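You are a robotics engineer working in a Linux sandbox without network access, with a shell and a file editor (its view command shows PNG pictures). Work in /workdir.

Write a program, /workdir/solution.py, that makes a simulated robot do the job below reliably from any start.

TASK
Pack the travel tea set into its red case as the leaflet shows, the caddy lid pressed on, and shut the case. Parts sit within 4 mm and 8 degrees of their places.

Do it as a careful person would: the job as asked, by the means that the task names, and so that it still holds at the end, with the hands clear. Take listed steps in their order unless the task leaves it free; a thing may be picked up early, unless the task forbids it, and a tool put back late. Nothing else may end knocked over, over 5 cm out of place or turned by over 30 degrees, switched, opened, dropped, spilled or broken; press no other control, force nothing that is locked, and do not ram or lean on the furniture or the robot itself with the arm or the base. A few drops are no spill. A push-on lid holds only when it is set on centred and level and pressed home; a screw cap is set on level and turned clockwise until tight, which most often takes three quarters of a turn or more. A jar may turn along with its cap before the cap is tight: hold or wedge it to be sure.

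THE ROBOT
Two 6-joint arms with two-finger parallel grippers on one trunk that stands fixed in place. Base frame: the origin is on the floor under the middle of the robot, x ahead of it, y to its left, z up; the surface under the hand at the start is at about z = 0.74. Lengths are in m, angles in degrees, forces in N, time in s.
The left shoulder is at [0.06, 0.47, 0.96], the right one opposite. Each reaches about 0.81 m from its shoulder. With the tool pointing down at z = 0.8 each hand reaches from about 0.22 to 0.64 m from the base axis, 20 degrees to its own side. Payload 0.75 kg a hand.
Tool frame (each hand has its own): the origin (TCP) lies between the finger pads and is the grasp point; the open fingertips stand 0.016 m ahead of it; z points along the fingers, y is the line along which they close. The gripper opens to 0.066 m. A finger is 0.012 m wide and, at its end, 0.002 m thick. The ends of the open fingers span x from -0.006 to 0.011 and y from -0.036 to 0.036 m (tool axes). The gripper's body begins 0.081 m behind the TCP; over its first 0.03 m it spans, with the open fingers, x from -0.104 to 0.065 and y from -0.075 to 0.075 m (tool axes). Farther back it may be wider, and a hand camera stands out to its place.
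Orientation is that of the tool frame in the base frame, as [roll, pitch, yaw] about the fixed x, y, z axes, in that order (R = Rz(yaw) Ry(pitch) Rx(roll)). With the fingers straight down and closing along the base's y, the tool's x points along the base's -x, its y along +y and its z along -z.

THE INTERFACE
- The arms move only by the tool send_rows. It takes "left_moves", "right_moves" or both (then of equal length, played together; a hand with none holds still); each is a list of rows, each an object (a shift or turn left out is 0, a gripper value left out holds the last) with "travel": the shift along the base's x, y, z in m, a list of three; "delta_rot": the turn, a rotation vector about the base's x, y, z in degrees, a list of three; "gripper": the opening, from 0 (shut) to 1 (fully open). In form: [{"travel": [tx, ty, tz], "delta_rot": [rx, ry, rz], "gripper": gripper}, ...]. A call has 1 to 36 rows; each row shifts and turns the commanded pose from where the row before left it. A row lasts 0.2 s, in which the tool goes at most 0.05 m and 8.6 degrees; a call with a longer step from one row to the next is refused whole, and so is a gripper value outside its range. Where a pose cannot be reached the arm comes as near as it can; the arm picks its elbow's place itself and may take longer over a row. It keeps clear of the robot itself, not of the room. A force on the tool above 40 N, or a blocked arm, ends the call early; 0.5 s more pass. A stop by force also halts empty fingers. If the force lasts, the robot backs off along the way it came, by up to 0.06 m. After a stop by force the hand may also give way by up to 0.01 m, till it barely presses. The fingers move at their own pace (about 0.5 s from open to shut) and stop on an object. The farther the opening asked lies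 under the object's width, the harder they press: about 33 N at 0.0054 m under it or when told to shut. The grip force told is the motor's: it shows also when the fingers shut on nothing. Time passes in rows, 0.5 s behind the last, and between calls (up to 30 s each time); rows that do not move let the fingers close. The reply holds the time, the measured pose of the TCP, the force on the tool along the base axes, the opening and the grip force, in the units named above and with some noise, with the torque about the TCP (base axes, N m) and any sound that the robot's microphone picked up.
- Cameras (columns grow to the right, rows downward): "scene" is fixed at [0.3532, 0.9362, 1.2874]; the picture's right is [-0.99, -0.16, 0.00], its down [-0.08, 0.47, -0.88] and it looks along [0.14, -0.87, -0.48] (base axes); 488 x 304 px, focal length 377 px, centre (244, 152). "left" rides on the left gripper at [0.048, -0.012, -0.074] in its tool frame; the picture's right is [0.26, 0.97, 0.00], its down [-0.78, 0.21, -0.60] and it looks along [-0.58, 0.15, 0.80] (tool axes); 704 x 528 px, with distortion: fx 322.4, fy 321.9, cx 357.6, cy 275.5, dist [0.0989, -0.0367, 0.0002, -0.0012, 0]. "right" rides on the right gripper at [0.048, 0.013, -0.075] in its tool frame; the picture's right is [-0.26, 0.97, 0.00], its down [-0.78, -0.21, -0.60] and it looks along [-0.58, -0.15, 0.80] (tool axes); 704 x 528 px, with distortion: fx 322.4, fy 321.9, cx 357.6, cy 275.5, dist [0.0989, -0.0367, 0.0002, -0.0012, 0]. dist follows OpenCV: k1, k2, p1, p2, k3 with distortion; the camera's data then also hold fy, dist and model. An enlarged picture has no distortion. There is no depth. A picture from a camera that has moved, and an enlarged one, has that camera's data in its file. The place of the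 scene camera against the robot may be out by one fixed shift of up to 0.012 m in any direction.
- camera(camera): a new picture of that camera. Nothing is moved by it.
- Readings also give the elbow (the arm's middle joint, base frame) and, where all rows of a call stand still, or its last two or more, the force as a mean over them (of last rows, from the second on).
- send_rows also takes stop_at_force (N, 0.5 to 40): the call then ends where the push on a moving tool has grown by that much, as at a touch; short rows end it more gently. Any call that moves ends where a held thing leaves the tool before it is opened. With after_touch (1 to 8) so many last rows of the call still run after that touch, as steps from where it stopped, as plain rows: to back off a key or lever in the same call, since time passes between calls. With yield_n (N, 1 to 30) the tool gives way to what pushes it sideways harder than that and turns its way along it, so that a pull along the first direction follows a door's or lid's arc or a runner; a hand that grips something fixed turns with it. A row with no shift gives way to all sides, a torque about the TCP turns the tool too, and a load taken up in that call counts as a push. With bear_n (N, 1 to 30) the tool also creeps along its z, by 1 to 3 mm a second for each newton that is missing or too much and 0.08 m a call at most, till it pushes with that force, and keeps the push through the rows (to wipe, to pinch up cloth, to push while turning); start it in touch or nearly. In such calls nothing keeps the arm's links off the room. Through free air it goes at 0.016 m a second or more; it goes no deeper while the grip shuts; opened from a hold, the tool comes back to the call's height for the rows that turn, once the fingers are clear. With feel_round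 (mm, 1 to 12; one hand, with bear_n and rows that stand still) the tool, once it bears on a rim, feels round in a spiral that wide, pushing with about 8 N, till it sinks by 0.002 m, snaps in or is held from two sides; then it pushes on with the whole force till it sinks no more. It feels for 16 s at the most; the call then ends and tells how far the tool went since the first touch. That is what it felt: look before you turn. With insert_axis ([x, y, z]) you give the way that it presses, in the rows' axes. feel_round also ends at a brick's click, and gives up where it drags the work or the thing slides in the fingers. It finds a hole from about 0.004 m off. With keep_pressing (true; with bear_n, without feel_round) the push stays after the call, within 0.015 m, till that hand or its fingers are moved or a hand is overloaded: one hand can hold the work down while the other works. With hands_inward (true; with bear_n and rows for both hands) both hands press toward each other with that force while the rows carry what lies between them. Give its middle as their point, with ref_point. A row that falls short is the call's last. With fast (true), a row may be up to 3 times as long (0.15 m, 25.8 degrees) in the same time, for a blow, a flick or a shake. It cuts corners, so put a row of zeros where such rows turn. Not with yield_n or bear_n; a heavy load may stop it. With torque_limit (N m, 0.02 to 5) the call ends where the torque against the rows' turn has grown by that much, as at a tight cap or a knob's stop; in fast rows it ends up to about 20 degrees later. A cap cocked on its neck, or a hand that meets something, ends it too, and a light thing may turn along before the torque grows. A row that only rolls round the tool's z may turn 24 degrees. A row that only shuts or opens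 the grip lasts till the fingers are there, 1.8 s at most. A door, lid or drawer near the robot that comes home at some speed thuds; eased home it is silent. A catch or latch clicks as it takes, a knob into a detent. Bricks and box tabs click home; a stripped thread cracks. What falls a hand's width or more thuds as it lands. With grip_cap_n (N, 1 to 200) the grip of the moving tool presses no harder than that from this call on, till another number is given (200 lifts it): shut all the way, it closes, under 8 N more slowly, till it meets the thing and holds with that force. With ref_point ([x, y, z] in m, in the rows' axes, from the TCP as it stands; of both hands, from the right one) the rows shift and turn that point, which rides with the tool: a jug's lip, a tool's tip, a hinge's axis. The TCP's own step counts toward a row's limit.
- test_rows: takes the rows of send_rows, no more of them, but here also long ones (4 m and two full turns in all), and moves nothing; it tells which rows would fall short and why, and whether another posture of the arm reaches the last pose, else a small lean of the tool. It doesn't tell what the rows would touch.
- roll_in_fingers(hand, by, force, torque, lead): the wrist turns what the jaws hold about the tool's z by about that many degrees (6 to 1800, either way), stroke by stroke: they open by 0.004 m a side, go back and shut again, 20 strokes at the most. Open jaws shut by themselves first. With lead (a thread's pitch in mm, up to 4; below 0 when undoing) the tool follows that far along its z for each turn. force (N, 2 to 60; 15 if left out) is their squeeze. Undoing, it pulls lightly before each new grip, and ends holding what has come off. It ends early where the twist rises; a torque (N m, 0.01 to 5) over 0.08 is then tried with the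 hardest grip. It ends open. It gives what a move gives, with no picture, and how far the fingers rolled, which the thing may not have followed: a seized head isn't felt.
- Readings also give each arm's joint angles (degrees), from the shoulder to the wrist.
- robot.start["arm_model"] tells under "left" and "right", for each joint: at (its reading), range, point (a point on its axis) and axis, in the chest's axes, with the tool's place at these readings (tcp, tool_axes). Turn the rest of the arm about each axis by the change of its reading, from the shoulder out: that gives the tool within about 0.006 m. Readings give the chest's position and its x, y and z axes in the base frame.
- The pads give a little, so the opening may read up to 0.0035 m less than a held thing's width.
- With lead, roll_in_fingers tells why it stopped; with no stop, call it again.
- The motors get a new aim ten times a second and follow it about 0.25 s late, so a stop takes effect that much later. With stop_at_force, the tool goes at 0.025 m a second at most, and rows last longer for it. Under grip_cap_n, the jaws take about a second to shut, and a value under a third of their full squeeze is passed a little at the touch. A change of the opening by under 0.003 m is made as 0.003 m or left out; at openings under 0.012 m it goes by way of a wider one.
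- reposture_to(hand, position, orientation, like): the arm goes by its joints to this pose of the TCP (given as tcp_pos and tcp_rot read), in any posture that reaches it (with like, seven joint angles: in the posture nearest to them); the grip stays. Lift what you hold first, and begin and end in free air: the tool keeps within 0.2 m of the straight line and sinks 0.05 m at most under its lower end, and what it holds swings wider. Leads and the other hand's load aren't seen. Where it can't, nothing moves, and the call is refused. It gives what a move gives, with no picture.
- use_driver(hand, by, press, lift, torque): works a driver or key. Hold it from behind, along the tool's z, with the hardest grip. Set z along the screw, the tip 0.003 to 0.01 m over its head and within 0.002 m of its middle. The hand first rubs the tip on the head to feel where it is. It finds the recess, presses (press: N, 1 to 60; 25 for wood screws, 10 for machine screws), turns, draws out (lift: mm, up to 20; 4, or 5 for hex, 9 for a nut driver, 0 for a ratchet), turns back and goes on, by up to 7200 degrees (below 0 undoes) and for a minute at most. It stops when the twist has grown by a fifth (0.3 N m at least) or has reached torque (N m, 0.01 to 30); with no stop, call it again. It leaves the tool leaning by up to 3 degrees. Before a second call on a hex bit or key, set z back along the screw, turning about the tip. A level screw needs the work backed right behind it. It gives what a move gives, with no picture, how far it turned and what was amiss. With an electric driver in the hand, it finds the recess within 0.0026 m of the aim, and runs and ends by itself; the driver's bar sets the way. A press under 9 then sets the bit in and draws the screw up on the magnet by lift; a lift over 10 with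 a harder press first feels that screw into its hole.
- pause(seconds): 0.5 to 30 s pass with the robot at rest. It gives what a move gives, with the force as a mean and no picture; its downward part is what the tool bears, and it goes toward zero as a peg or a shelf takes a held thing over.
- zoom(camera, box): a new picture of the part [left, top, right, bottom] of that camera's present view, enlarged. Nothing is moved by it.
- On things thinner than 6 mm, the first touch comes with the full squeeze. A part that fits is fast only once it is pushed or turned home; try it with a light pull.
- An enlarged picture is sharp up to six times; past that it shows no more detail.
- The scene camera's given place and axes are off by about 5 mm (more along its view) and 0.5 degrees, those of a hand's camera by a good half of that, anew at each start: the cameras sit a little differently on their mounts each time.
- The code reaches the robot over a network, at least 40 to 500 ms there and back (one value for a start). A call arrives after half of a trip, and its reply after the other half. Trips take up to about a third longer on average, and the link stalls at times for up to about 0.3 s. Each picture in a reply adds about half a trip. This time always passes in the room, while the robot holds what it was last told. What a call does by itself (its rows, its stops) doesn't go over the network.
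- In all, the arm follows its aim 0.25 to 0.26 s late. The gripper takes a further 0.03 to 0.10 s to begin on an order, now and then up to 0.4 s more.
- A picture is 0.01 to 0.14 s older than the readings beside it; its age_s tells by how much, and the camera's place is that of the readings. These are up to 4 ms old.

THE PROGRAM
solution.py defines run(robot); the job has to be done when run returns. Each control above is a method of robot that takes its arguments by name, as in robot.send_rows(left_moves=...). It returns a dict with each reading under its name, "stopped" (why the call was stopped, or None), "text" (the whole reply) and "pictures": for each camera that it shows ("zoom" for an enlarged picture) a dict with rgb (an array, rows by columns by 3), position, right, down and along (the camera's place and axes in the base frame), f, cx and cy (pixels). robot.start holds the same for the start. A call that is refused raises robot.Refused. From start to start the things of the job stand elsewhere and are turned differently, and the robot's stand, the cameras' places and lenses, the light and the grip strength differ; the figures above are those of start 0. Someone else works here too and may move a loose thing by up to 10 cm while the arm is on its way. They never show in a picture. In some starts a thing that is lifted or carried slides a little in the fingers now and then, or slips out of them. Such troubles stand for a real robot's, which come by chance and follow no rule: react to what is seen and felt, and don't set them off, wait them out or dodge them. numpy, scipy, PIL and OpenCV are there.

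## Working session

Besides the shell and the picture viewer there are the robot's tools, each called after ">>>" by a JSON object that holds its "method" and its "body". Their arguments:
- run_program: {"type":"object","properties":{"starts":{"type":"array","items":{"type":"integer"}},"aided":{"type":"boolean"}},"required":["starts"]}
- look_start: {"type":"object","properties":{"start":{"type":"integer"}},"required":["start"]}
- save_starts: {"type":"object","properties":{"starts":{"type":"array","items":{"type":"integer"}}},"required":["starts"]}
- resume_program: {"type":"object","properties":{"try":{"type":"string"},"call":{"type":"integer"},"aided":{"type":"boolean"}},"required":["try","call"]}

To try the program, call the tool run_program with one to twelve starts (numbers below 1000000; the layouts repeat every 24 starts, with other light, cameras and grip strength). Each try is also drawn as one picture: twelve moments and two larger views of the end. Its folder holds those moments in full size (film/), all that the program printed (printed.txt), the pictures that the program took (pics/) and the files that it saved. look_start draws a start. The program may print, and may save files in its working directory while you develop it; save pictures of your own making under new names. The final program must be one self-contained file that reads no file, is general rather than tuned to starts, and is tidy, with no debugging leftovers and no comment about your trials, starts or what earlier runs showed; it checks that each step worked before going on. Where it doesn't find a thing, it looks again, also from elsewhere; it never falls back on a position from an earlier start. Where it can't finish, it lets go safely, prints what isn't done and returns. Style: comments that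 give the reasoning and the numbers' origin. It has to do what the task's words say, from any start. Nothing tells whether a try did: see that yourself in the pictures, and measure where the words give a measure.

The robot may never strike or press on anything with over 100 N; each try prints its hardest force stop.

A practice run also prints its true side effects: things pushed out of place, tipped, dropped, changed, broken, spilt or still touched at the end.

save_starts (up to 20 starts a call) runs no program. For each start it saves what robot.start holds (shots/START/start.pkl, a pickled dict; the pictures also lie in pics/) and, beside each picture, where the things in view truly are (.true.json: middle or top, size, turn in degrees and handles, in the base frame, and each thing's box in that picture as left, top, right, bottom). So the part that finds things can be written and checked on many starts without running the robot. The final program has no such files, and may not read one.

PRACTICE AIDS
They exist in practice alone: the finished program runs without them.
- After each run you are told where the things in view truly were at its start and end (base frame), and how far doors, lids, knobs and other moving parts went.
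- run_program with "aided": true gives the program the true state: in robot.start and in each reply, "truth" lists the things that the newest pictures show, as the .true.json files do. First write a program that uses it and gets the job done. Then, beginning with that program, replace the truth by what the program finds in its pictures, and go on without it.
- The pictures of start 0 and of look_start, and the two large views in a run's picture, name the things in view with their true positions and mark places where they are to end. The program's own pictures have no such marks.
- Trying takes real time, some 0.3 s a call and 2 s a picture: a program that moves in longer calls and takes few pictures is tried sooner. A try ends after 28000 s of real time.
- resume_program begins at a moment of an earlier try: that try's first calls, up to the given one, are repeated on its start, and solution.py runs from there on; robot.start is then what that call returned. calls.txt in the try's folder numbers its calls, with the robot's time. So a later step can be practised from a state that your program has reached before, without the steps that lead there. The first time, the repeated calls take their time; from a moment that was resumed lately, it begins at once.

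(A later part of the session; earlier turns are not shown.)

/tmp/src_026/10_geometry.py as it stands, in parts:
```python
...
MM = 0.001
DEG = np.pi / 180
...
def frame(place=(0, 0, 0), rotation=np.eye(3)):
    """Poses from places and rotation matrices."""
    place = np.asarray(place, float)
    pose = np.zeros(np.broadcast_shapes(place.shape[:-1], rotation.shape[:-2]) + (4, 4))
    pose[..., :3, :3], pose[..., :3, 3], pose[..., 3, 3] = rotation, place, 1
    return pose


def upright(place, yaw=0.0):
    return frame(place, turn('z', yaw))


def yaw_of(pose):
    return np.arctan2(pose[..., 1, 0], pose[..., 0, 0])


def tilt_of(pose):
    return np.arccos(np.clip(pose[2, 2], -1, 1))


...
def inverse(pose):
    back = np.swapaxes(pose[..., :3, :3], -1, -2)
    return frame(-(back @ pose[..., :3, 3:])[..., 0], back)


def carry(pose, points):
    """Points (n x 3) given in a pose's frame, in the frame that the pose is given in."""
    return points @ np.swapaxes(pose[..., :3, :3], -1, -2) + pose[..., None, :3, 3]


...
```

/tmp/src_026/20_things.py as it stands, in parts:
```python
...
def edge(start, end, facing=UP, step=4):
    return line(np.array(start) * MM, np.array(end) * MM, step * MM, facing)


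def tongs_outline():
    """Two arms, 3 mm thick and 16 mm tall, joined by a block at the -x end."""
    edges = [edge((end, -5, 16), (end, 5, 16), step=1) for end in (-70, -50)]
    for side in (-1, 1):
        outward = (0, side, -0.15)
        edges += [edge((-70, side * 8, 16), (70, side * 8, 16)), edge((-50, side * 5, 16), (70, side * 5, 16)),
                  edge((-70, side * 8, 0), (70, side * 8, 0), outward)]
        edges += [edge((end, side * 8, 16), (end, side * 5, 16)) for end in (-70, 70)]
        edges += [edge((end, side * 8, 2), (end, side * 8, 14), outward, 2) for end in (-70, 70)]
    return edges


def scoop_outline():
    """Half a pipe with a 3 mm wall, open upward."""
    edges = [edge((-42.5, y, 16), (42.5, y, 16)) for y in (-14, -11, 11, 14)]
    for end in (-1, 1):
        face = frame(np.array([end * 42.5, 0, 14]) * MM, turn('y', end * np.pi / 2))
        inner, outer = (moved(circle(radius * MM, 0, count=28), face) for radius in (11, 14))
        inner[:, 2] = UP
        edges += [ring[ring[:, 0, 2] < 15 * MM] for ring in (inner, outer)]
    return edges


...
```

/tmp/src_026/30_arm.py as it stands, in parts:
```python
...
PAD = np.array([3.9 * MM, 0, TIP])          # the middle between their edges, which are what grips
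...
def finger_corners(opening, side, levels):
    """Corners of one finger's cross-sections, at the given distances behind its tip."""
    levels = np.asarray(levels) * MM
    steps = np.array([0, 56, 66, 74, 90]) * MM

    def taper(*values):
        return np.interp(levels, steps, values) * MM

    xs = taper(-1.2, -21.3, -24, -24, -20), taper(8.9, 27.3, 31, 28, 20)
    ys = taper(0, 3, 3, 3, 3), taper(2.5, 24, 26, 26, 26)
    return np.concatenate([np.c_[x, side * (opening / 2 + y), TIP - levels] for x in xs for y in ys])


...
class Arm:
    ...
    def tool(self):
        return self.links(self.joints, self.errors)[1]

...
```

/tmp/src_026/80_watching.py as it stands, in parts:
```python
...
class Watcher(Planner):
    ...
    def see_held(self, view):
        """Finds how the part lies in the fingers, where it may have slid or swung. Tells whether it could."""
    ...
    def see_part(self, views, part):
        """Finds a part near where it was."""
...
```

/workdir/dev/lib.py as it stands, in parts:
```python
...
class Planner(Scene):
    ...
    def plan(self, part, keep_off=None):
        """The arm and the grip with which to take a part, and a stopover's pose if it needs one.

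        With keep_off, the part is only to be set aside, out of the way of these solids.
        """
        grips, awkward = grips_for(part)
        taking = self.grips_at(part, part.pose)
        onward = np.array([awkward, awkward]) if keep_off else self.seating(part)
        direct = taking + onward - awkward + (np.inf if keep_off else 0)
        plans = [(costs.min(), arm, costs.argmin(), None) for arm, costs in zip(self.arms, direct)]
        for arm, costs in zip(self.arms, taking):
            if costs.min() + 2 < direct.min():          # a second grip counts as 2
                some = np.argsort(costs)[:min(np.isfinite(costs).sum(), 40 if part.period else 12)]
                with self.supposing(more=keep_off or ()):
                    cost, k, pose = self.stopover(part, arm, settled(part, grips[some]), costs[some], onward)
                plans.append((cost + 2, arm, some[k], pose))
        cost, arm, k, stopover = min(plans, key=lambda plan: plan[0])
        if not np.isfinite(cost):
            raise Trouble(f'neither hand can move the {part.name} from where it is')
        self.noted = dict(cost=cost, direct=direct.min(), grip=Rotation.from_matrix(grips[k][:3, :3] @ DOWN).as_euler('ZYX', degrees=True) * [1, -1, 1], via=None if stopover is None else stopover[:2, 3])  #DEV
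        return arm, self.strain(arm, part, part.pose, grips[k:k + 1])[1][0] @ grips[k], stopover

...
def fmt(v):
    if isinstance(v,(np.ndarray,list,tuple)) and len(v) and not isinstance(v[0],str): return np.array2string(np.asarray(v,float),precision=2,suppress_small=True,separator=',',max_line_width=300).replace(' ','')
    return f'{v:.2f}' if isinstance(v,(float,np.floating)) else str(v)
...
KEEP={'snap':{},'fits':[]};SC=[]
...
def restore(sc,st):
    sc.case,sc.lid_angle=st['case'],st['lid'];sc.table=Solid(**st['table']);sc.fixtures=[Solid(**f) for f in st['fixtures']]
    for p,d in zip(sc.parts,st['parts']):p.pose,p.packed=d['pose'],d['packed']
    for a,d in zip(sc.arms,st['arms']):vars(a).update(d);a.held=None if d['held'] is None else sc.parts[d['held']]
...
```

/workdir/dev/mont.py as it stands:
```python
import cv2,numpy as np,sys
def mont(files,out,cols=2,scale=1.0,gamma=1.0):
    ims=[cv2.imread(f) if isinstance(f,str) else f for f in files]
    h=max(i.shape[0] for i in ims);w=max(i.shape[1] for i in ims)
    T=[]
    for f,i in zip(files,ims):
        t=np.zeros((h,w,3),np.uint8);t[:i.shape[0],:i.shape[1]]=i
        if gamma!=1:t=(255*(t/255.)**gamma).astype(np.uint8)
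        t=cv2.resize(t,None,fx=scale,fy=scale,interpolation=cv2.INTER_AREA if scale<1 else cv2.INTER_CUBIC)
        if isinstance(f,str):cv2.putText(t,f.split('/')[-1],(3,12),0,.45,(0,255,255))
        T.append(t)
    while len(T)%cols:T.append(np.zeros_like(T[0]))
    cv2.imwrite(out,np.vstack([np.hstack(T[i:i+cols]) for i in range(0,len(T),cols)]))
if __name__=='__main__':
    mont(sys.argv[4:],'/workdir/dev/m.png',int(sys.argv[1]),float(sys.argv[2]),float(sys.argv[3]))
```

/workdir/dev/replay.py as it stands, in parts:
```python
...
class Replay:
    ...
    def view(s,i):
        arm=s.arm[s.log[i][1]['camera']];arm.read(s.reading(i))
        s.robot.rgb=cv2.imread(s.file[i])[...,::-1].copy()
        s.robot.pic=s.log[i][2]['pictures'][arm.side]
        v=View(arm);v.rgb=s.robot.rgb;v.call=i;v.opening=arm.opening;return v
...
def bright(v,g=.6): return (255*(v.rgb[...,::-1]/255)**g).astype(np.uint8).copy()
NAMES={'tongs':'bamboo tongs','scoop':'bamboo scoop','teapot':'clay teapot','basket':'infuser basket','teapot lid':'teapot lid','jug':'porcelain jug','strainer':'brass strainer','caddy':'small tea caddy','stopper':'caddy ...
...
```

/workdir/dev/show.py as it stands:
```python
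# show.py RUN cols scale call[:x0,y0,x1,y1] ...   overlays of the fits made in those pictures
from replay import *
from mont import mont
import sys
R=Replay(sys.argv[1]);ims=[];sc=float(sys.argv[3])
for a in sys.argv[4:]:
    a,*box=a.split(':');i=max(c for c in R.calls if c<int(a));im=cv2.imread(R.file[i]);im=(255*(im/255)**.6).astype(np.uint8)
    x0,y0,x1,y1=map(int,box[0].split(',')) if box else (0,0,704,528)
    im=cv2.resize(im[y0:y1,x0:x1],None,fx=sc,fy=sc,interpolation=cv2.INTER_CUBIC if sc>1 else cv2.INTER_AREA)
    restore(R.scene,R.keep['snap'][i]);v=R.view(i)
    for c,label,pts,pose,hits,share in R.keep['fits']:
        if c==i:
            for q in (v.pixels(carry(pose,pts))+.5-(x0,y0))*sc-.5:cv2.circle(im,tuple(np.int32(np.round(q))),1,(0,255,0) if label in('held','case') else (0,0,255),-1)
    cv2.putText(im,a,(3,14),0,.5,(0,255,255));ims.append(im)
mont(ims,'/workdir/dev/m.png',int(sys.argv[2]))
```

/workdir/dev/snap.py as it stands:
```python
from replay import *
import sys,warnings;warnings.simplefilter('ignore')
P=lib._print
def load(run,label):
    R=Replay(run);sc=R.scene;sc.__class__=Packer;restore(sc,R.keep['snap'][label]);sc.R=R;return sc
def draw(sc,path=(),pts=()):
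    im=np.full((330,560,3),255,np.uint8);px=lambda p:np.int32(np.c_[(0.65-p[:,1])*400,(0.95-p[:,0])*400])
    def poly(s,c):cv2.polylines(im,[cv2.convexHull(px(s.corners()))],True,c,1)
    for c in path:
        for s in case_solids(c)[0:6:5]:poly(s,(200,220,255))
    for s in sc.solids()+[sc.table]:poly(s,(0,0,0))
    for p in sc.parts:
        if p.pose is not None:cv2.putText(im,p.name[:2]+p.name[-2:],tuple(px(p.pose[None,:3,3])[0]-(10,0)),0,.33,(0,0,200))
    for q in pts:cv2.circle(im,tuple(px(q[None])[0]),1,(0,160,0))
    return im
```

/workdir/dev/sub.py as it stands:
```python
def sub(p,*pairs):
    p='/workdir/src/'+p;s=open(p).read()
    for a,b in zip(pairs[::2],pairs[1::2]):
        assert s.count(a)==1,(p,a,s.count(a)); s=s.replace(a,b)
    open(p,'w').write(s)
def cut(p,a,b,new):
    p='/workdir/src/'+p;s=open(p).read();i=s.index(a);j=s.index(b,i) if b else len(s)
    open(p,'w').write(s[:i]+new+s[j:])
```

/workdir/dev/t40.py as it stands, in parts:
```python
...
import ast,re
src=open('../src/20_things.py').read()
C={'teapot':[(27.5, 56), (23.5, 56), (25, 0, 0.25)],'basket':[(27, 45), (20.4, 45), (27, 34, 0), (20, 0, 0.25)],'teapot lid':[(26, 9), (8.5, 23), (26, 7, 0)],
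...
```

```bash
cd /workdir/dev; python3 show.py 026_start27 2 1.2 89 92; cat t69.py; cat replay.py
```

```text
# see_held again on the stored views, chained; errors against the truth
from snap import *
import collections
E=collections.defaultdict(list)
for f in [f for r in sys.argv[1:] for f in sorted(glob.glob(f'/workdir/runs/{r}_start*'))]:
    R=Replay(f);sc=R.scene;sc.__class__=Packer;F=R.keep['fits'];old=new=None
    for k,(c,label,pts,pose,hits,share) in enumerate(F[:-1]):
        if label!='held':continue
        restore(sc,R.keep['snap'][c]);arm=next(a for a in sc.arms if a.held);part=arm.held
        stored=arm.hold
        if old is not None and np.allclose(old,stored,atol=1e-6):arm.hold=new
        v=R.view(c);old=inverse(v.tool)@pose@frame(-PAD)@stored
        try:sc.see_held(v)
        except Trouble:continue
        new=arm.hold;sh=lib.KEEP['fits'][-1][5]
        tp=[t for t in R.log[c][2].get('truth',[]) if t['name']==NAMES[part.kind]]
        if not tp:continue
        pp=part.pose@frame((0,{'teapot':-.007,'jug':-.005}.get(part.name,0),part.height/2))
        tc=[t for t in R.log[c][2].get('truth',[]) if t['name']=='tea case']
        if not tc or F[k+1][:2]!=(c,'case'):continue
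        e=min([((inverse(F[k+1][3])@pp)[:3,3]-carry(inverse(upright((*tc[0]['centre'][:2],.77),tc[0]['yaw']*DEG)),np.array([t['centre']]))[0])[:2]/MM for t in tp],key=norm)
        E[part.kind].append((norm(e),sh,f[14:17]+'_'+f[23:],c+1,-np.arcsin(inverse(new)[2,0])/DEG))
for k,v in E.items():
    v.sort(reverse=True);P(k,len(v),fmt(np.percentile([x[0] for x in v],[50,90]).round(1)),'share',fmt(np.percentile([x[1] for x in v],[0,10,50])),'n>2:',sum(x[0]>2 for x in v),' '.join('%.1f(%.2f %s@%d t%.0f)'%x for x in list({x[2]:x for x in v[::-1] if x[0]>2}.values())[::-1][:5]))
# offline replay of a run's pictures as View objects
import glob,pickle,cv2,numpy as np,re
import lib
from lib import *
class Fake:
    Refused=Exception
    def __init__(s,start): s.start=start;s.rgb=None
    def camera(s,camera): return {'pictures':{camera:dict(s.pic,rgb=s.rgb)}}
class Replay:
    def __init__(s,folder):
        s.folder=folder=folder if '/' in folder else '/workdir/runs/'+folder
        s.start,s.log,s.keep=pickle.load(open(folder+'/log.pkl','rb'))
        for c,p in s.start['pictures'].items(): p['rgb']=cv2.imread(f'{folder}/pics/000_{c}.png')[...,::-1].copy()
        s.robot=Fake(s.start);s.scene=Scene(s.robot)
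        s.arm={a.side:a for a in s.scene.arms}
        files=sorted((f for f in glob.glob(folder+'/pics/*.png') if '/000_' not in f),key=lambda f:int(re.findall(r'/(\d+)_\w+\.png',f)[0]))
        calls=[i for i,(n,k,o) in enumerate(s.log) if n in('camera','zoom')]
        s.file=dict(zip(calls,files));s.calls=calls
        if s.keep and 'errors' in s.keep:
            for a,e in zip(s.scene.arms,s.keep['errors']):a.errors=np.r_[e,np.zeros(len(a.errors)-len(e))]
            s.scene.case=s.keep['case']
    def reading(s,i):
        for j in range(i,-1,-1):
            if 'left_tcp_pos' in s.log[j][2]:return s.log[j][2]
        return s.start
    def view(s,i):
        arm=s.arm[s.log[i][1]['camera']];arm.read(s.reading(i))
        s.robot.rgb=cv2.imread(s.file[i])[...,::-1].copy()
        s.robot.pic=s.log[i][2]['pictures'][arm.side]
        v=View(arm);v.rgb=s.robot.rgb;v.call=i;v.opening=arm.opening;return v
    def truth(s,lo=0,hi=None):
        out=[]
        for n,k,o in s.log[lo:hi]:
            for t in o.get('truth',[]):
                if not any(u['name']==t['name'] and np.allclose(u['centre'],t['centre'],atol=.004) for u in out):out.append(t)
        return out
def bright(v,g=.6): return (255*(v.rgb[...,::-1]/255)**g).astype(np.uint8).copy()
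NAMES={'tongs':'bamboo tongs','scoop':'bamboo scoop','teapot':'clay teapot','basket':'infuser basket','teapot lid':'teapot lid','jug':'porcelain jug','strainer':'brass strainer','caddy':'small tea caddy','stopper':'caddy stopper','caddy lid':'caddy lid','cup':'small tea cup'}
KIND={v:k for k,v in NAMES.items()}
def true_poses(T):
    return [(KIND[t['name']],upright((*t['centre'][:2],t['foot_top_z'][0]),t['yaw']*DEG)@frame((0,{'clay teapot':.007,'porcelain jug':.005}.get(t['name'],0),0))) for t in T if t['name'] in KIND]
```

View /workdir/dev/m.png

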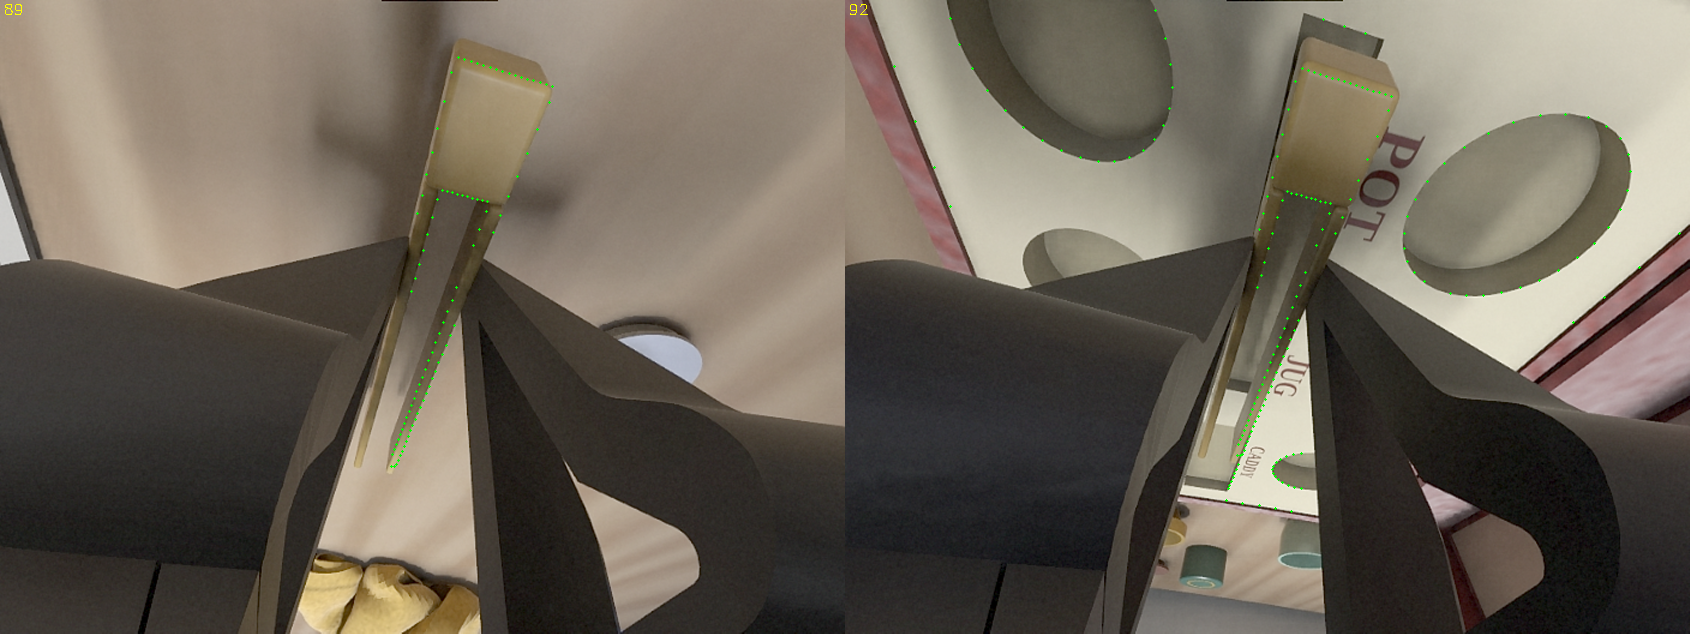

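```bash
cd /workdir; ls runs | sed 's/_start.*//' | uniq -c | tr '\n' ' '; echo; for p in tongs scoop; do echo == $p; for d in runs/02[2-6]_start*; do s=$(grep -E "above $p" $d/notes.txt | awk '{printf "%s ",$4}'); n=$(awk "/===== pack $p/{f=1} /===== pack/&&!/$p/{f=0} f&&/see case/{c++} END{print c}" $d/notes.txt); [ -n "$s" ] && echo -n "$(basename $d | sed 's/_start/_/'): $s($n) | "; done; echo; done
```

```text
      1 002       1 004       1 005       2 006       1 007       6 008       3 009       1 010       2 011       1 012       2 013       1 014       1 015       1 016       2 017       2 018       2 019       1 020       1 021       6 022       8 023       1 024      12 025      12 026 
== tongs
026_16: 1.26 0.28 (10) | 026_25: 0.88 0.24 (6) | 026_27: 4.05 (8) | 026_28: 0.18 (2) | 026_29: 0.26 (2) | 026_30: 0.30 (2) | 026_31: 1.40 0.16 (4) | 026_33: 0.08 (2) | 026_37: 0.18 (2) | 026_38: 0.26 (4) | 026_39: 0.90 0.77 1.13 0.20 (10) | 026_45: 0.11 (2) | 
== scoop
026_16: 0.37 (2) | 026_25: 0.21 (2) | 026_28: 0.04 (2) | 026_29: 1.23 0.22 (4) | 026_30: 0.37 (2) | 026_31: 1.08 1.05 0.28 (6) | 026_33: 0.61 (2) | 026_37: 1.70 0.59 0.26 (5) | 026_38: 0.45 (2) | 026_39: 0.35 (2) | 026_45: 0.37 (2) | 
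```

```bash
cd /workdir; for d in runs/02[2-6]_start*; do awk "/===== pack tongs/{f=1} /===== pack/&&!/tongs/{f=0} f&&/see held/{h=\$0;next} f&&h&&/see case/{print \"$(basename $d | sed 's/_start/_/')\",h} {h=\"\"}" $d/notes.txt; done | sed 's/  */ /g; s/see held //' | paste - - | column -t | cut -c1-150
```

```text
bash: column: command not found
```

```bash
cd /workdir; for d in runs/026_start*; do echo "-- $(basename $d)"; awk "/===== pack tongs/{f=1} /===== pack teapot/{f=0} f&&/plan /{print} f&&/see held/{h=\$0;next} f&&h&&/see case/{print h} f&&/above/{print p} {h=\"\";p=\$0}" $d/notes.txt | sed 's/  */ /g; s/see //; s/cost.*grip=//; s/via=None//; s/-0\.,/0,/g; s/0\.,/0,/g' | tr '\n' ' ' | sed 's/\[[0-9]*\] plan/\n  &/g' | cut -c1-260; echo; done | grep -v '^$'
```

```text
-- 026_start16
  [76] plan tongs left [0,5.,0.]  [90] held 89/109 [1.5,-0.2,-1.6,-2.3,4.2,-0.6]  [115] tongs 348/467 [3.1,0.3,4.2,0.5,-2.4,-0.4]  
  [115] plan tongs right [180,10,0.]  [131] held 96/112 [-0.7,0.4,-0.7,-0.3,0.8,0.5]  [146] held 109/115 [0,-0.4,0.2,0.6,1.3,0.3]  [161] held 105/114 [0.2,0.1,-1.,0,2.2,0.]  [176] held 99/114 [0.1,0.1,-0.1,-0.4,1.5,0.2]  [190] held 103/113 [0.5,0.1,-0.9,-0.2,2
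  [244] plan scoop right [0,15.,0.]  [259] held 91/103 [0.1,0.1,-0.4,0.8,0.7,0.1]  [279] scoop 256/311 [-0.6,1.4,0,0,0,179.5]  
-- 026_start25
  [127] plan tongs left [0,45.,0.]  [144] held 59/72 [1.,0.2,-1.,-0.2,0,-0.6]  [161] held 58/65 [-0.3,-0.3,0,-0.1,0.7,0.4]  [184] held 44/50 [0.9,-0.5,-2.3,0.4,4.2,-0.]  [213] tongs 342/472 [2.,1.1,3.,0.2,-2.6,0.]  
  [213] plan tongs right [180,5.,0.]  [228] held 76/94 [3.2,-0.1,0.3,-0.4,-1.5,-0.2]  [250] tongs 393/494 [0.7,-0.7,0,0,-0.1,0.]  
  [250] plan scoop right [0,5.,0.]  [265] held 82/101 [0.1,0.2,-0.4,-1.2,0.7,0.4]  [286] scoop 268/306 [-0.7,0.5,0,0,0,0.5]  
-- 026_start27
  [76] plan tongs left [0,10,0.]  [92] held 81/99 [-1.2,0.5,3.8,-1.3,1.2,0.4]  [116] tongs 400/510 [-0.4,5.9,3.6,32.4,0.1,0.7]  
  [116] plan tongs left [2.12,4.53,-25.08] via=[0.49,0.34] 
-- 026_start28
  [76] plan tongs left [0,5.,0.]  [91] held 79/92 [0.6,-0.3,-1.3,1.3,1.,-0.2]  [115] tongs 361/492 [-0.2,-0.7,0,0,0,0.]  
  [115] plan scoop right [0,5.,0.]  [130] held 87/100 [0.1,0,0.2,0.1,0.2,0.]  [151] scoop 258/306 [-0.1,0,0,0,0,-0.2]  
-- 026_start29
  [165] plan tongs left [0,5.,0.]  [181] held 71/80 [0.8,-0.3,-2.1,-0.3,3.4,-0.3]  [201] tongs 382/494 [-1.,-0.3,-0.1,0,0,-0.2]  
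  [201] plan scoop right [0,5.,0.]  [217] held 83/100 [0.1,-0.1,0.2,-0.6,0.2,0.1]  [243] scoop 271/306 [-2.5,3.2,3.5,2.2,4.4,-0.9]  
  [243] plan scoop right [0,5.,0.]  [258] held 88/97 [0.1,0.1,-0.1,-0.6,0.2,0.1]  [281] scoop 290/311 [-0.8,-0.3,0,0,0,0.3]  
-- 026_start30
  [76] plan tongs left [180,-5.,0.]  [92] held 53/61 [0.3,-0.3,-2.7,0.4,5.1,-0.5]  [120] tongs 313/492 [1.,0.7,0,0,-0.1,0.1]  
  [120] plan scoop right [7.1,18.75,-21.17] via=[0.63,-0.39] 
  [153] plan scoop right [0,10,0.]  [169] held 88/108 [0,0,-0.1,0.5,0.2,-0.1]  [189] scoop 269/312 [1.3,0.7,0,0,0,-0.]  
-- 026_start31
  [76] plan tongs left [180,10,0.] via=[0.54,0.31] 
  [106] plan tongs left [0,10,0.]  [123] held 65/79 [3.8,0.3,0.5,-2.4,4.4,-0.5]  [147] tongs 360/502 [4.9,-0.4,3.4,-1.7,-2.9,-0.8]  
  [147] plan tongs left [0,10,0.]  [162] held 58/69 [0.3,0,0.4,0.4,0.8,-0.2]  [184] tongs 320/474 [0.6,0.1,0,0,0,-0.1]  
  [184] plan scoop right [0,5.,0.]  [199] held 87/103 [0,0,0,0.2,-0.1,-0.1]  [225] scoop 270/301 [-2.8,2.3,3.3,3.2,4.5,-1.2]  
  [225] plan scoop right [0,10,0.]  [240] held 101/108 [0,0,-0.1,-0.3,0.1,0.2]  [268] scoop 283/310 [-2.6,1.2,3.5,-0.1,4.7,-0.3]  
  [268] plan scoop right [0,10,0.]  [283] held 99/108 [-0.1,0,0,0.3,-0.4,-0.2]  [304] scoop 266/306 [-0.9,0.7,0,0,0,-0.5]  
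-- 026_start33
  [76] plan tongs left [0,5.,0.]  [93] held 125/137 [1.6,-0.4,-4.7,-0.1,2.4,0.]  [117] tongs 364/494 [0,-0.3,0,0,0.1,-0.2]  
  [117] plan scoop right [0,5.,0.]  [132] held 96/108 [0,0,0,-0.6,0.2,0.]  [154] scoop 278/310 [1.3,-2.1,0,0,0,179.9]  
-- 026_start37
  [159] plan tongs left [180,10,0.]  [177] held 84/93 [-0.5,-0.4,-1.4,0,-3.2,0.7]  [199] tongs 380/488 [-0.3,-0.7,-0.1,0,-0.1,-0.2]  
  [199] plan scoop right [0,5.,0.]  
  [212] plan scoop right [0,5.,0.]  [228] held 78/94 [3.3,0.6,-2.5,-2.,-6.,-0.6]  [266] scoop 276/310 [-4.9,3.6,4.,6.4,-1.3,175.6]  
  [266] plan scoop right [0,5.,0.]  [281] held 90/101 [0.1,0.1,-0.2,-1.1,0.4,0.2]  [302] scoop 258/306 [-0.5,2.3,0.1,0,0,180.]  
-- 026_start38
  [281] plan tongs left [0,10,0.]  
  [294] plan tongs left [0,10,0.]  [309] held 88/109 [-0.2,0.2,0.9,-0.7,0.2,0.1]  [319] held 92/109 [0,0,0,0.8,0.2,-0.2]  [344] tongs 354/486 [0.1,-1.,0,0,0,0.1]  
  [344] plan scoop right [0,5.,0.]  [361] held 86/99 [0.1,-0.1,0.4,0.5,-0.1,-0.1]  [383] scoop 261/306 [1.1,-1.4,0,0,0,-0.2]  
-- 026_start39
  [126] plan tongs left [180,20,0.]  [142] held 81/90 [-0.1,0.1,0.7,-0.6,-0.2,0.4]  [163] tongs 377/494 [1.6,1.,3.2,-0.2,-2.9,-0.]  
  [163] plan tongs right [180,10,0.]  [180] held 48/54 [0.9,0.1,-0.3,-0.4,-1.8,-0.4]  [189] held 49/55 [-1.,-0.1,0.4,-0.5,1.7,0.6]  [208] held 46/57 [2.3,0,-0.8,0.3,2.,0.]  [240] tongs 357/479 [-3.,-0.1,1.8,1.,3.5,-0.1]  
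  [240] plan tongs right [180,10,0.]  [255] held 53/63 [3.9,-0.2,-0.1,-0.1,1.4,0.5]  [282] tongs 408/502 [-3.5,-1.1,3.1,-0.3,2.8,0.2]  
  [282] plan tongs right [180,10,0.]  [300] held 52/60 [2.3,-0.2,0.1,-0.1,1.8,0.7]  [327] tongs 369/490 [-0.8,0.1,-0.1,0,-0.1,0.3]  
  [327] plan scoop right [0,5.,0.]  [343] held 90/102 [0.1,0,-0.1,-0.2,0,0.1]  [364] scoop 273/309 [1.3,0.7,0,0,0,-0.3]  
-- 026_start45
  [159] plan tongs left [-178.25,9.85,-10.15] via=[0.36,0.1] 
  [193] plan tongs left [0,20,0.]  [208] held 60/74 [-0.5,0.1,0.4,-0.5,-1.1,0.5]  [232] tongs 405/500 [-0.5,0,0,0,0.1,0.8]  
  [232] plan scoop right [0,-5.,0.]  [249] held 92/98 [0,-0.2,0.4,1.2,-0.4,0.]  [269] scoop 274/306 [1.1,0.9,0,0,0,-179.5]  
```

```bash
cd /workdir/dev; cat > t82.py <<'E'
# t82.py kind RUNS : held bars, believed against true height and tilt; refits, chained, with the present code
from snap import *
kind=sys.argv[1];rows=[]
for f in [f for r in sys.argv[2:] if r!='-v' for f in sorted(glob.glob(f'/workdir/runs/{r}_start*'))]:
    R=Replay(f);sc=R.scene;sc.__class__=Packer;F=R.keep['fits'];old=new=None;out=[]
    for k,(c,label,pts,pose,hits,share) in enumerate(F[:-1]):
        if label!='held':continue
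        restore(sc,R.keep['snap'][c]);arm=next(a for a in sc.arms if a.held);part=arm.held
        if part.kind!=kind:continue
        stored=arm.hold;first=not(old is not None and np.allclose(old,stored,atol=1e-6))
        if first:blind=stored
        else:arm.hold=new
        v=R.view(c);old=inverse(v.tool)@pose@frame(-PAD)@stored
        try:sc.see_held(v)
        except Trouble:continue
        new=arm.hold
        tp=[t for t in R.log[c][2].get('truth',[]) if t['name']==NAMES[part.kind]]
        if not tp:continue
        t=tp[0];mid=frame((0,0,part.height/2))
        z=lambda h:((v.tool@h@mid)[2,3]-t['centre'][2])/MM
        ti=lambda h:tilt_of(v.tool@h)/DEG
        out.append('%s%d z%.1f/%.1f t%.0f:%.1f/%.1f'%('*'*first,c+1,z(blind),z(new),t.get('tilt',0),ti(blind),ti(new)))
        rows.append((z(blind),z(new),ti(blind)-t.get('tilt',0),ti(new)-t.get('tilt',0)))
    if '-v' in sys.argv:P(f[14:17]+'_'+f[23:],' | '.join(out[:7]))
a=np.array(rows);P(len(a),'z blind, z fit, tilt blind, tilt fit: median',fmt(np.median(a,0)),'p75',fmt(np.percentile(abs(a),75,0)),'p90',fmt(np.percentile(abs(a),90,0)),'max',fmt(abs(a).max(0)))
E
python3 t82.py tongs 026 -v; python3 t82.py scoop 026
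```

```text
026_16 *88 z-1.5/-3.0 t1:0.8/2.1 | 90 z-3.3/-5.4 t2:1.9/4.6 | *129 z-3.8/0.1 t3:1.0/3.2 | 131 z-3.9/0.5 t0:3.0/1.1 | 146 z-4.2/-0.7 t3:3.8/1.6 | 161 z-3.0/0.4 t2:5.6/1.8 | 176 z-2.1/0.6 t2:7.5/1.4
026_25 *140 z-1.1/-1.1 t0:1.0/1.1 | 144 z-0.9/-0.9 t2:0.8/0.9 | 161 z-0.6/-0.8 t1:0.5/1.0 | 184 z1.5/0.2 t5:0.2/4.6 | *226 z2.6/-2.8 t3:5.0/3.2 | 228 z1.9/-3.0 t1:1.8/1.6
026_27 *89 z-0.7/-1.2 t0:1.4/0.9 | 92 z-0.6/-5.3 t1:0.8/1.9
026_28 *89 z-1.3/-2.0 t1:1.5/1.9 | 91 z-1.3/-1.3 t2:1.6/2.1
026_29 *177 z-1.3/-3.3 t1:0.6/2.3 | 181 z-1.3/-2.9 t2:2.2/3.3
026_30 *89 z-1.2/-1.1 t0:0.5/3.6 | 92 z-0.6/-0.1 t4:3.8/5.1
026_31 *89 z-1.0/-4.1 t0:0.9/3.5 | 92 z-1.1/-4.7 t3:3.4/0.2 | *120 z-0.5/-2.2 t0:0.8/0.9 | 123 z-0.5/-5.4 t1:1.0/5.2 | *160 z-1.8/-2.5 t3:4.7/4.0 | 162 z-1.8/-3.3 t2:1.1/1.2
026_33 *90 z-1.6/-4.5 t0:1.3/2.8 | 93 z-2.3/-1.9 t3:2.8/2.5
026_37 *172 z0.4/-3.2 t1:2.2/3.4 | 177 z0.0/-0.6 t3:3.5/3.7
026_38 *307 z-0.3/-1.1 t1:2.2/2.2 | 309 z-0.4/-2.2 t2:1.0/0.8 | 319 z-0.4/-2.4 t2:0.4/0.7
026_39 *139 z-2.4/-2.3 t0:1.0/0.5 | 142 z-1.8/-2.3 t1:0.6/0.9 | *178 z0.9/-3.2 t2:6.0/4.3 | 180 z1.2/-1.7 t3:1.7/2.0 | 189 z0.8/-3.3 t3:3.7/1.8 | 208 z2.5/-2.4 t2:2.4/2.1 | *253 z-2.4/-0.9 t4:2.3/4.1
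026_45 *175 z-1.1/0.1 t13:11.8/12.6 | 177 z-1.6/-0.8 t0:0.9/0.9 | *206 z-0.8/-0.3 t0:0.9/0.4 | 208 z-0.9/-0.0 t1:1.2/0.6
51 z blind, z fit, tilt blind, tilt fit: median [-1.06,-1.69,0.41,0.42] p75 [1.89,2.96,1.48,1.22] p90 [2.6,4.12,4.02,2.61] max [4.22,5.43,11.09,4.18]
34 z blind, z fit, tilt blind, tilt fit: median [-0.09,0.19,-0.63,-0.13] p75 [0.59,0.63,1.53,1.73] p90 [1.11,0.94,3.45,2.8] max [2.5,2.25,7.64,6.94]
```

```bash
cd /workdir/dev; python3 show.py 026_start31 3 1.7 89:230,0,530,440 120:230,0,530,440 123:230,0,530,440; cp m.png m1.png; python3 show.py 026_start16 3 1.7 86:230,0,530,440 88:230,0,530,440 90:230,0,530,440; python3 -c "
import cv2,numpy as np
cv2.imwrite('m.png',np.vstack([cv2.imread('m1.png'),cv2.imread('m.png')]))"
```

```text
(no output)
```

View /workdir/dev/m.png

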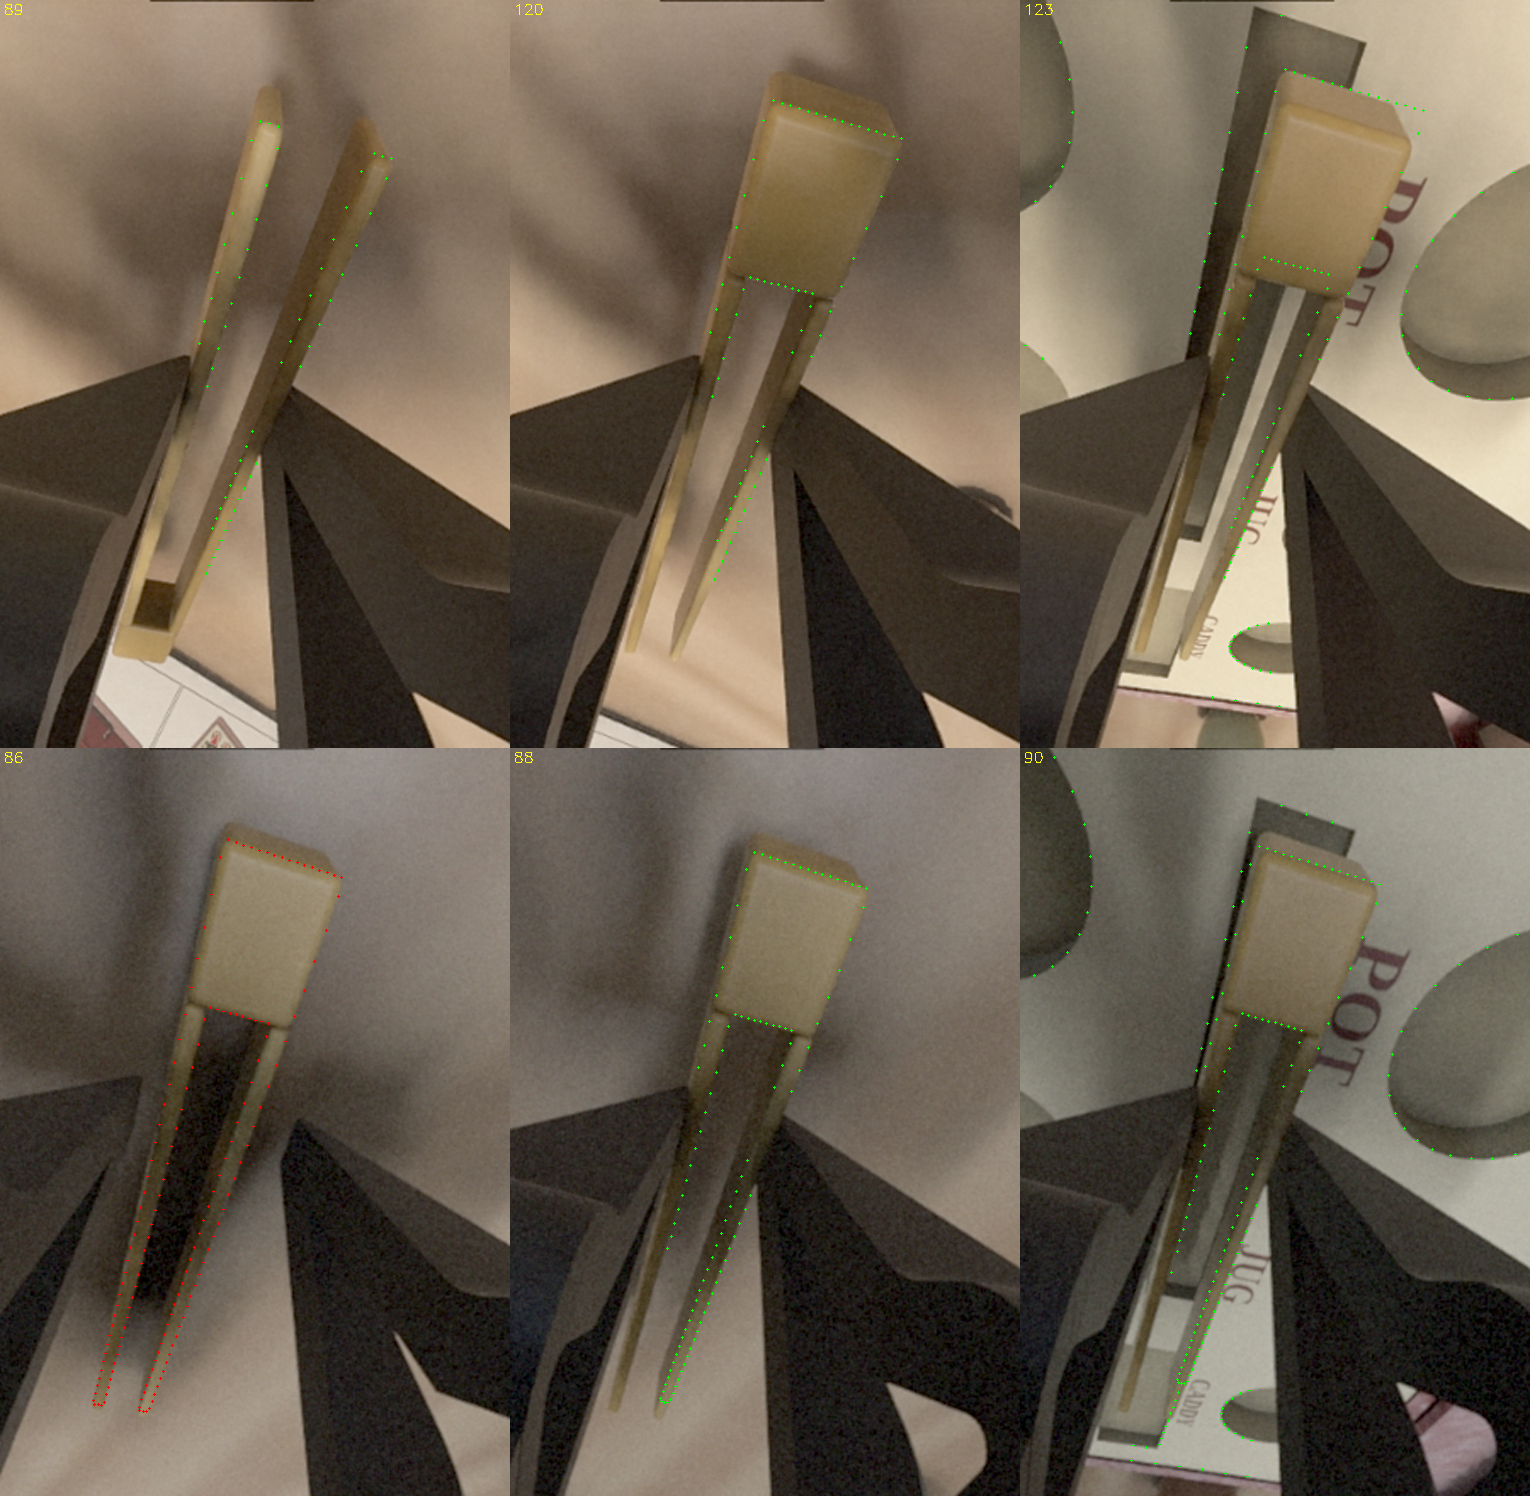

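```bash
cd /workdir/dev; cat > t83.py <<'E'
# t83.py RUN:call ... : finger masks
from snap import *
from mont import mont
ims=[]
for a in sys.argv[1:]:
    r,c=a.split(':');R=Replay('026_start'+r);i=max(x for x in R.calls if x<int(c));restore(R.scene,R.keep['snap'][i]);v=R.view(i)
    im=bright(v);cs,_=cv2.findContours(v.free,cv2.RETR_LIST,cv2.CHAIN_APPROX_NONE);cv2.drawContours(im,cs,-1,(0,255,0),1)
    im=im[180:,220:500].copy();cv2.putText(im,a+v.arm.side[0]+fmt((v.arm.errors[12:15]/MM).round(1)),(3,14),0,.5,(0,255,255));ims.append(im)
mont(ims,'/workdir/dev/m.png',4)
E
python3 t83.py 31:120 16:88 27:89 30:89 39:178 25:226 16:129 33:90
```

```text
(no output)
```

View /workdir/dev/m.png

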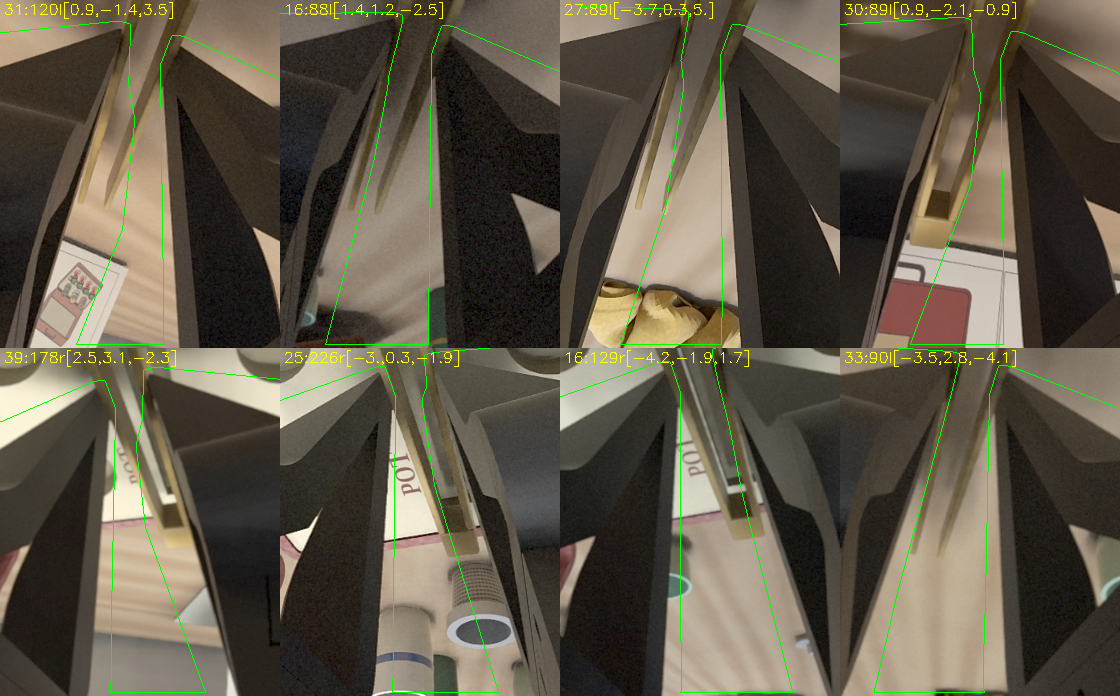

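```bash
cd /workdir/dev; cat > t82.py <<'E'
# t82.py kind RUNS : held bars against the truth; refits from the views before the grip on, with the present code
from snap import *
kind=sys.argv[1];rows=[];ex=[]
for f in [f for r in sys.argv[2:] if r!='-v' for f in sorted(glob.glob(f'/workdir/runs/{r}_start*'))]:
    R=Replay(f);sc=R.scene;sc.__class__=Packer;F=R.keep['fits'];old=new=None;out=[]
    for k,(c,label,pts,pose,hits,share) in enumerate(F[:-1]):
        if label!='held':continue
        restore(sc,R.keep['snap'][c]);arm=next(a for a in sc.arms if a.held);part=arm.held
        if part.kind!=kind:continue
        stored=arm.hold;first=not(old is not None and np.allclose(old,stored,atol=1e-6))
        if first:
            c0,_,_,p0,_,_=[x for x in F[:k] if x[1]==part.name][-1]
            restore(sc,R.keep['snap'][c0])
            try:sc.see_part([R.view(c0)],part);new=stored@inverse(p0)@part.pose
            except Trouble:new=stored;P('lost',f,c0)
            new[1,3]=stored[1,3]
            restore(sc,R.keep['snap'][c]);blind=new
        arm.hold=new
        v=R.view(c);old=inverse(v.tool)@pose@frame(-PAD)@stored
        try:sc.see_held(v)
        except Trouble:continue
        new=arm.hold;sh=lib.KEEP['fits'][-1][5]
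        T=R.log[c][2].get('truth',[])
        tp=[t for t in T if t['name']==NAMES[part.kind]];tc=[t for t in T if t['name']=='tea case']
        if not tp or not tc or F[k+1][:2]!=(c,'case'):continue
        t=tp[0];mid=frame((0,0,part.height/2));case=upright(F[k+1][3][:3,3],yaw_of(F[k+1][3]))
        tr=carry(inverse(upright((*tc[0]['centre'][:2],.77),yaw_of(case))),np.array([t['centre']]))[0]
        e=lambda h:((inverse(case)@v.tool@h@mid)[:3,3]-tr)/MM
        ti=lambda h:tilt_of(v.tool@h)/DEG-t.get('tilt',0)
        rows.append((*e(blind),ti(blind),*e(new),ti(new),sh))
        if abs(np.array(rows[-1][4:8])/[1.3,1.3,2.2,2]).max()>1:out.append('%d %s'%(c+1,fmt(np.round(rows[-1],1))))
    if '-v' in sys.argv and out:P(f[14:17]+'_'+f[23:],' | '.join(out[:3]))
a=np.array(rows);P(len(a),'x y z tilt blind, then fit, share')
for n,v in (('median',np.median(a,0)),('p50',np.percentile(abs(a),50,0)),('p75',np.percentile(abs(a),75,0)),('p90',np.percentile(abs(a),90,0)),('max',abs(a).max(0))):P(n,fmt(v.round(2)))
E
python3 t82.py tongs 023 025 026
python3 - <<'E'
from sub import *
sub('30_arm.py',"ys = taper(0, 3, 3, 3, 3)","ys = taper(0, 5.3, 5.3, 5.3, 5.3)")
cut('20_things.py','def tongs_outline','def scoop_outline','''def tongs_outline():
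    """Two arms, 3 mm thick and 16 mm tall, joined by a block at the -x end. Its edges are rounded off."""
    end, outer, inner, top, foot = 69.8, 7.85, 5.15, 15.4, 0.6
    edges = [edge((x, -inner, top), (x, inner, top), step=1) for x in (-end, -50)]
    edges.append(edge((-end, -inner, foot), (-end, inner, foot), (-1, 0, -0.05), 1))
    for side in (-1, 1):
        outward = (0, side, -0.1)
        edges += [edge((-end, side * outer, top), (end, side * outer, top)),
                  edge((-50, side * inner, top), (end, side * inner, top)),
                  edge((-end, side * outer, foot), (end, side * outer, foot), outward),
                  edge((end, side * 6, top), (end, side * 7, top), step=0.2)]
        edges += [edge((x, side * outer, 2), (x, side * outer, 14), outward, 2) for x in (-end, end)]
    return edges


''')
E
python3 build.py; python3 t82.py tongs 023 025 026 -v
```

```text
67 x y z tilt blind, then fit, share
median [-0.21,-0.42,-0.86,0.16,0.25,-0.15,-0.93,-0.04,0.84]
p50 [0.66,0.8,1.34,0.66,0.9,0.52,1.1,0.78,0.84]
p75 [1.54,1.05,2.35,2.15,1.62,0.89,2.27,1.7,0.88]
p90 [2.19,1.41,3.68,7.66,2.87,1.55,5.59,3.88,0.91]
max [4.08,5.71,7.56,23.18,4.55,5.59,18.39,26.09,0.96]
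2392 lines
023_6 124 [0.9,-3.2,-1.3,11.7,-1.8,-2.7,4.,10.9,0.7]
025_15 329 [-2.6,-4.9,-4.3,17.9,3.2,-5.9,-10.1,18.1,0.4] | 339 [-1.9,-5.4,-7.7,21.1,5.4,-5.8,-6.2,16.,0.6]
025_18 887 [-0.8,0.3,-2.,0.2,5.3,-0.7,0.7,0.2,0.9] | 923 [-1.2,0.2,1.3,-4.9,-1.5,0.4,1.6,-3.5,0.8] | 936 [-2.5,0.2,2.3,-1.4,-2.3,0.3,1.5,0.6,0.9]
025_20 91 [-0.3,-0.8,-0.4,0.2,-0.1,-0.2,-0.7,3.2,0.8]
025_22 92 [-0.2,-1.,0.9,-0.4,-0.1,-0.6,2.5,0.7,0.9]
026_16 176 [-1.2,0.9,2.4,2.1,1.,0.1,2.3,1.1,1.] | 190 [-1.6,0.6,3.2,3.6,0.8,-0.4,2.3,2.,0.9] | 219 [-1.9,0.8,4.2,7.6,-1.4,0.8,-0.5,-0.6,0.9]
026_31 123 [0.2,-1.5,0.2,0.,0.8,-1.7,-0.1,0.4,0.9] | 162 [0.,-2.5,-2.1,15.8,5.3,-1.,-23.5,15.6,0.5]
026_39 180 [0.5,-1.3,0.8,2.8,1.4,0.2,-1.,0.3,0.9] | 300 [0.4,-1.6,0.8,6.,3.3,-1.7,-17.9,6.7,0.8]
67 x y z tilt blind, then fit, share
median [-0.39,-0.17,0.18,0.14,0.04,-0.16,0.4,0.28,0.9]
p50 [0.77,0.8,0.8,0.59,0.42,0.52,0.7,0.71,0.9]
p75 [1.41,1.09,1.96,2.14,0.96,0.94,1.55,1.27,0.93]
p90 [2.16,1.59,3.53,5.19,1.79,1.19,2.31,2.49,0.95]
max [7.22,5.45,7.67,21.07,5.37,5.86,23.45,18.05,0.98]
```

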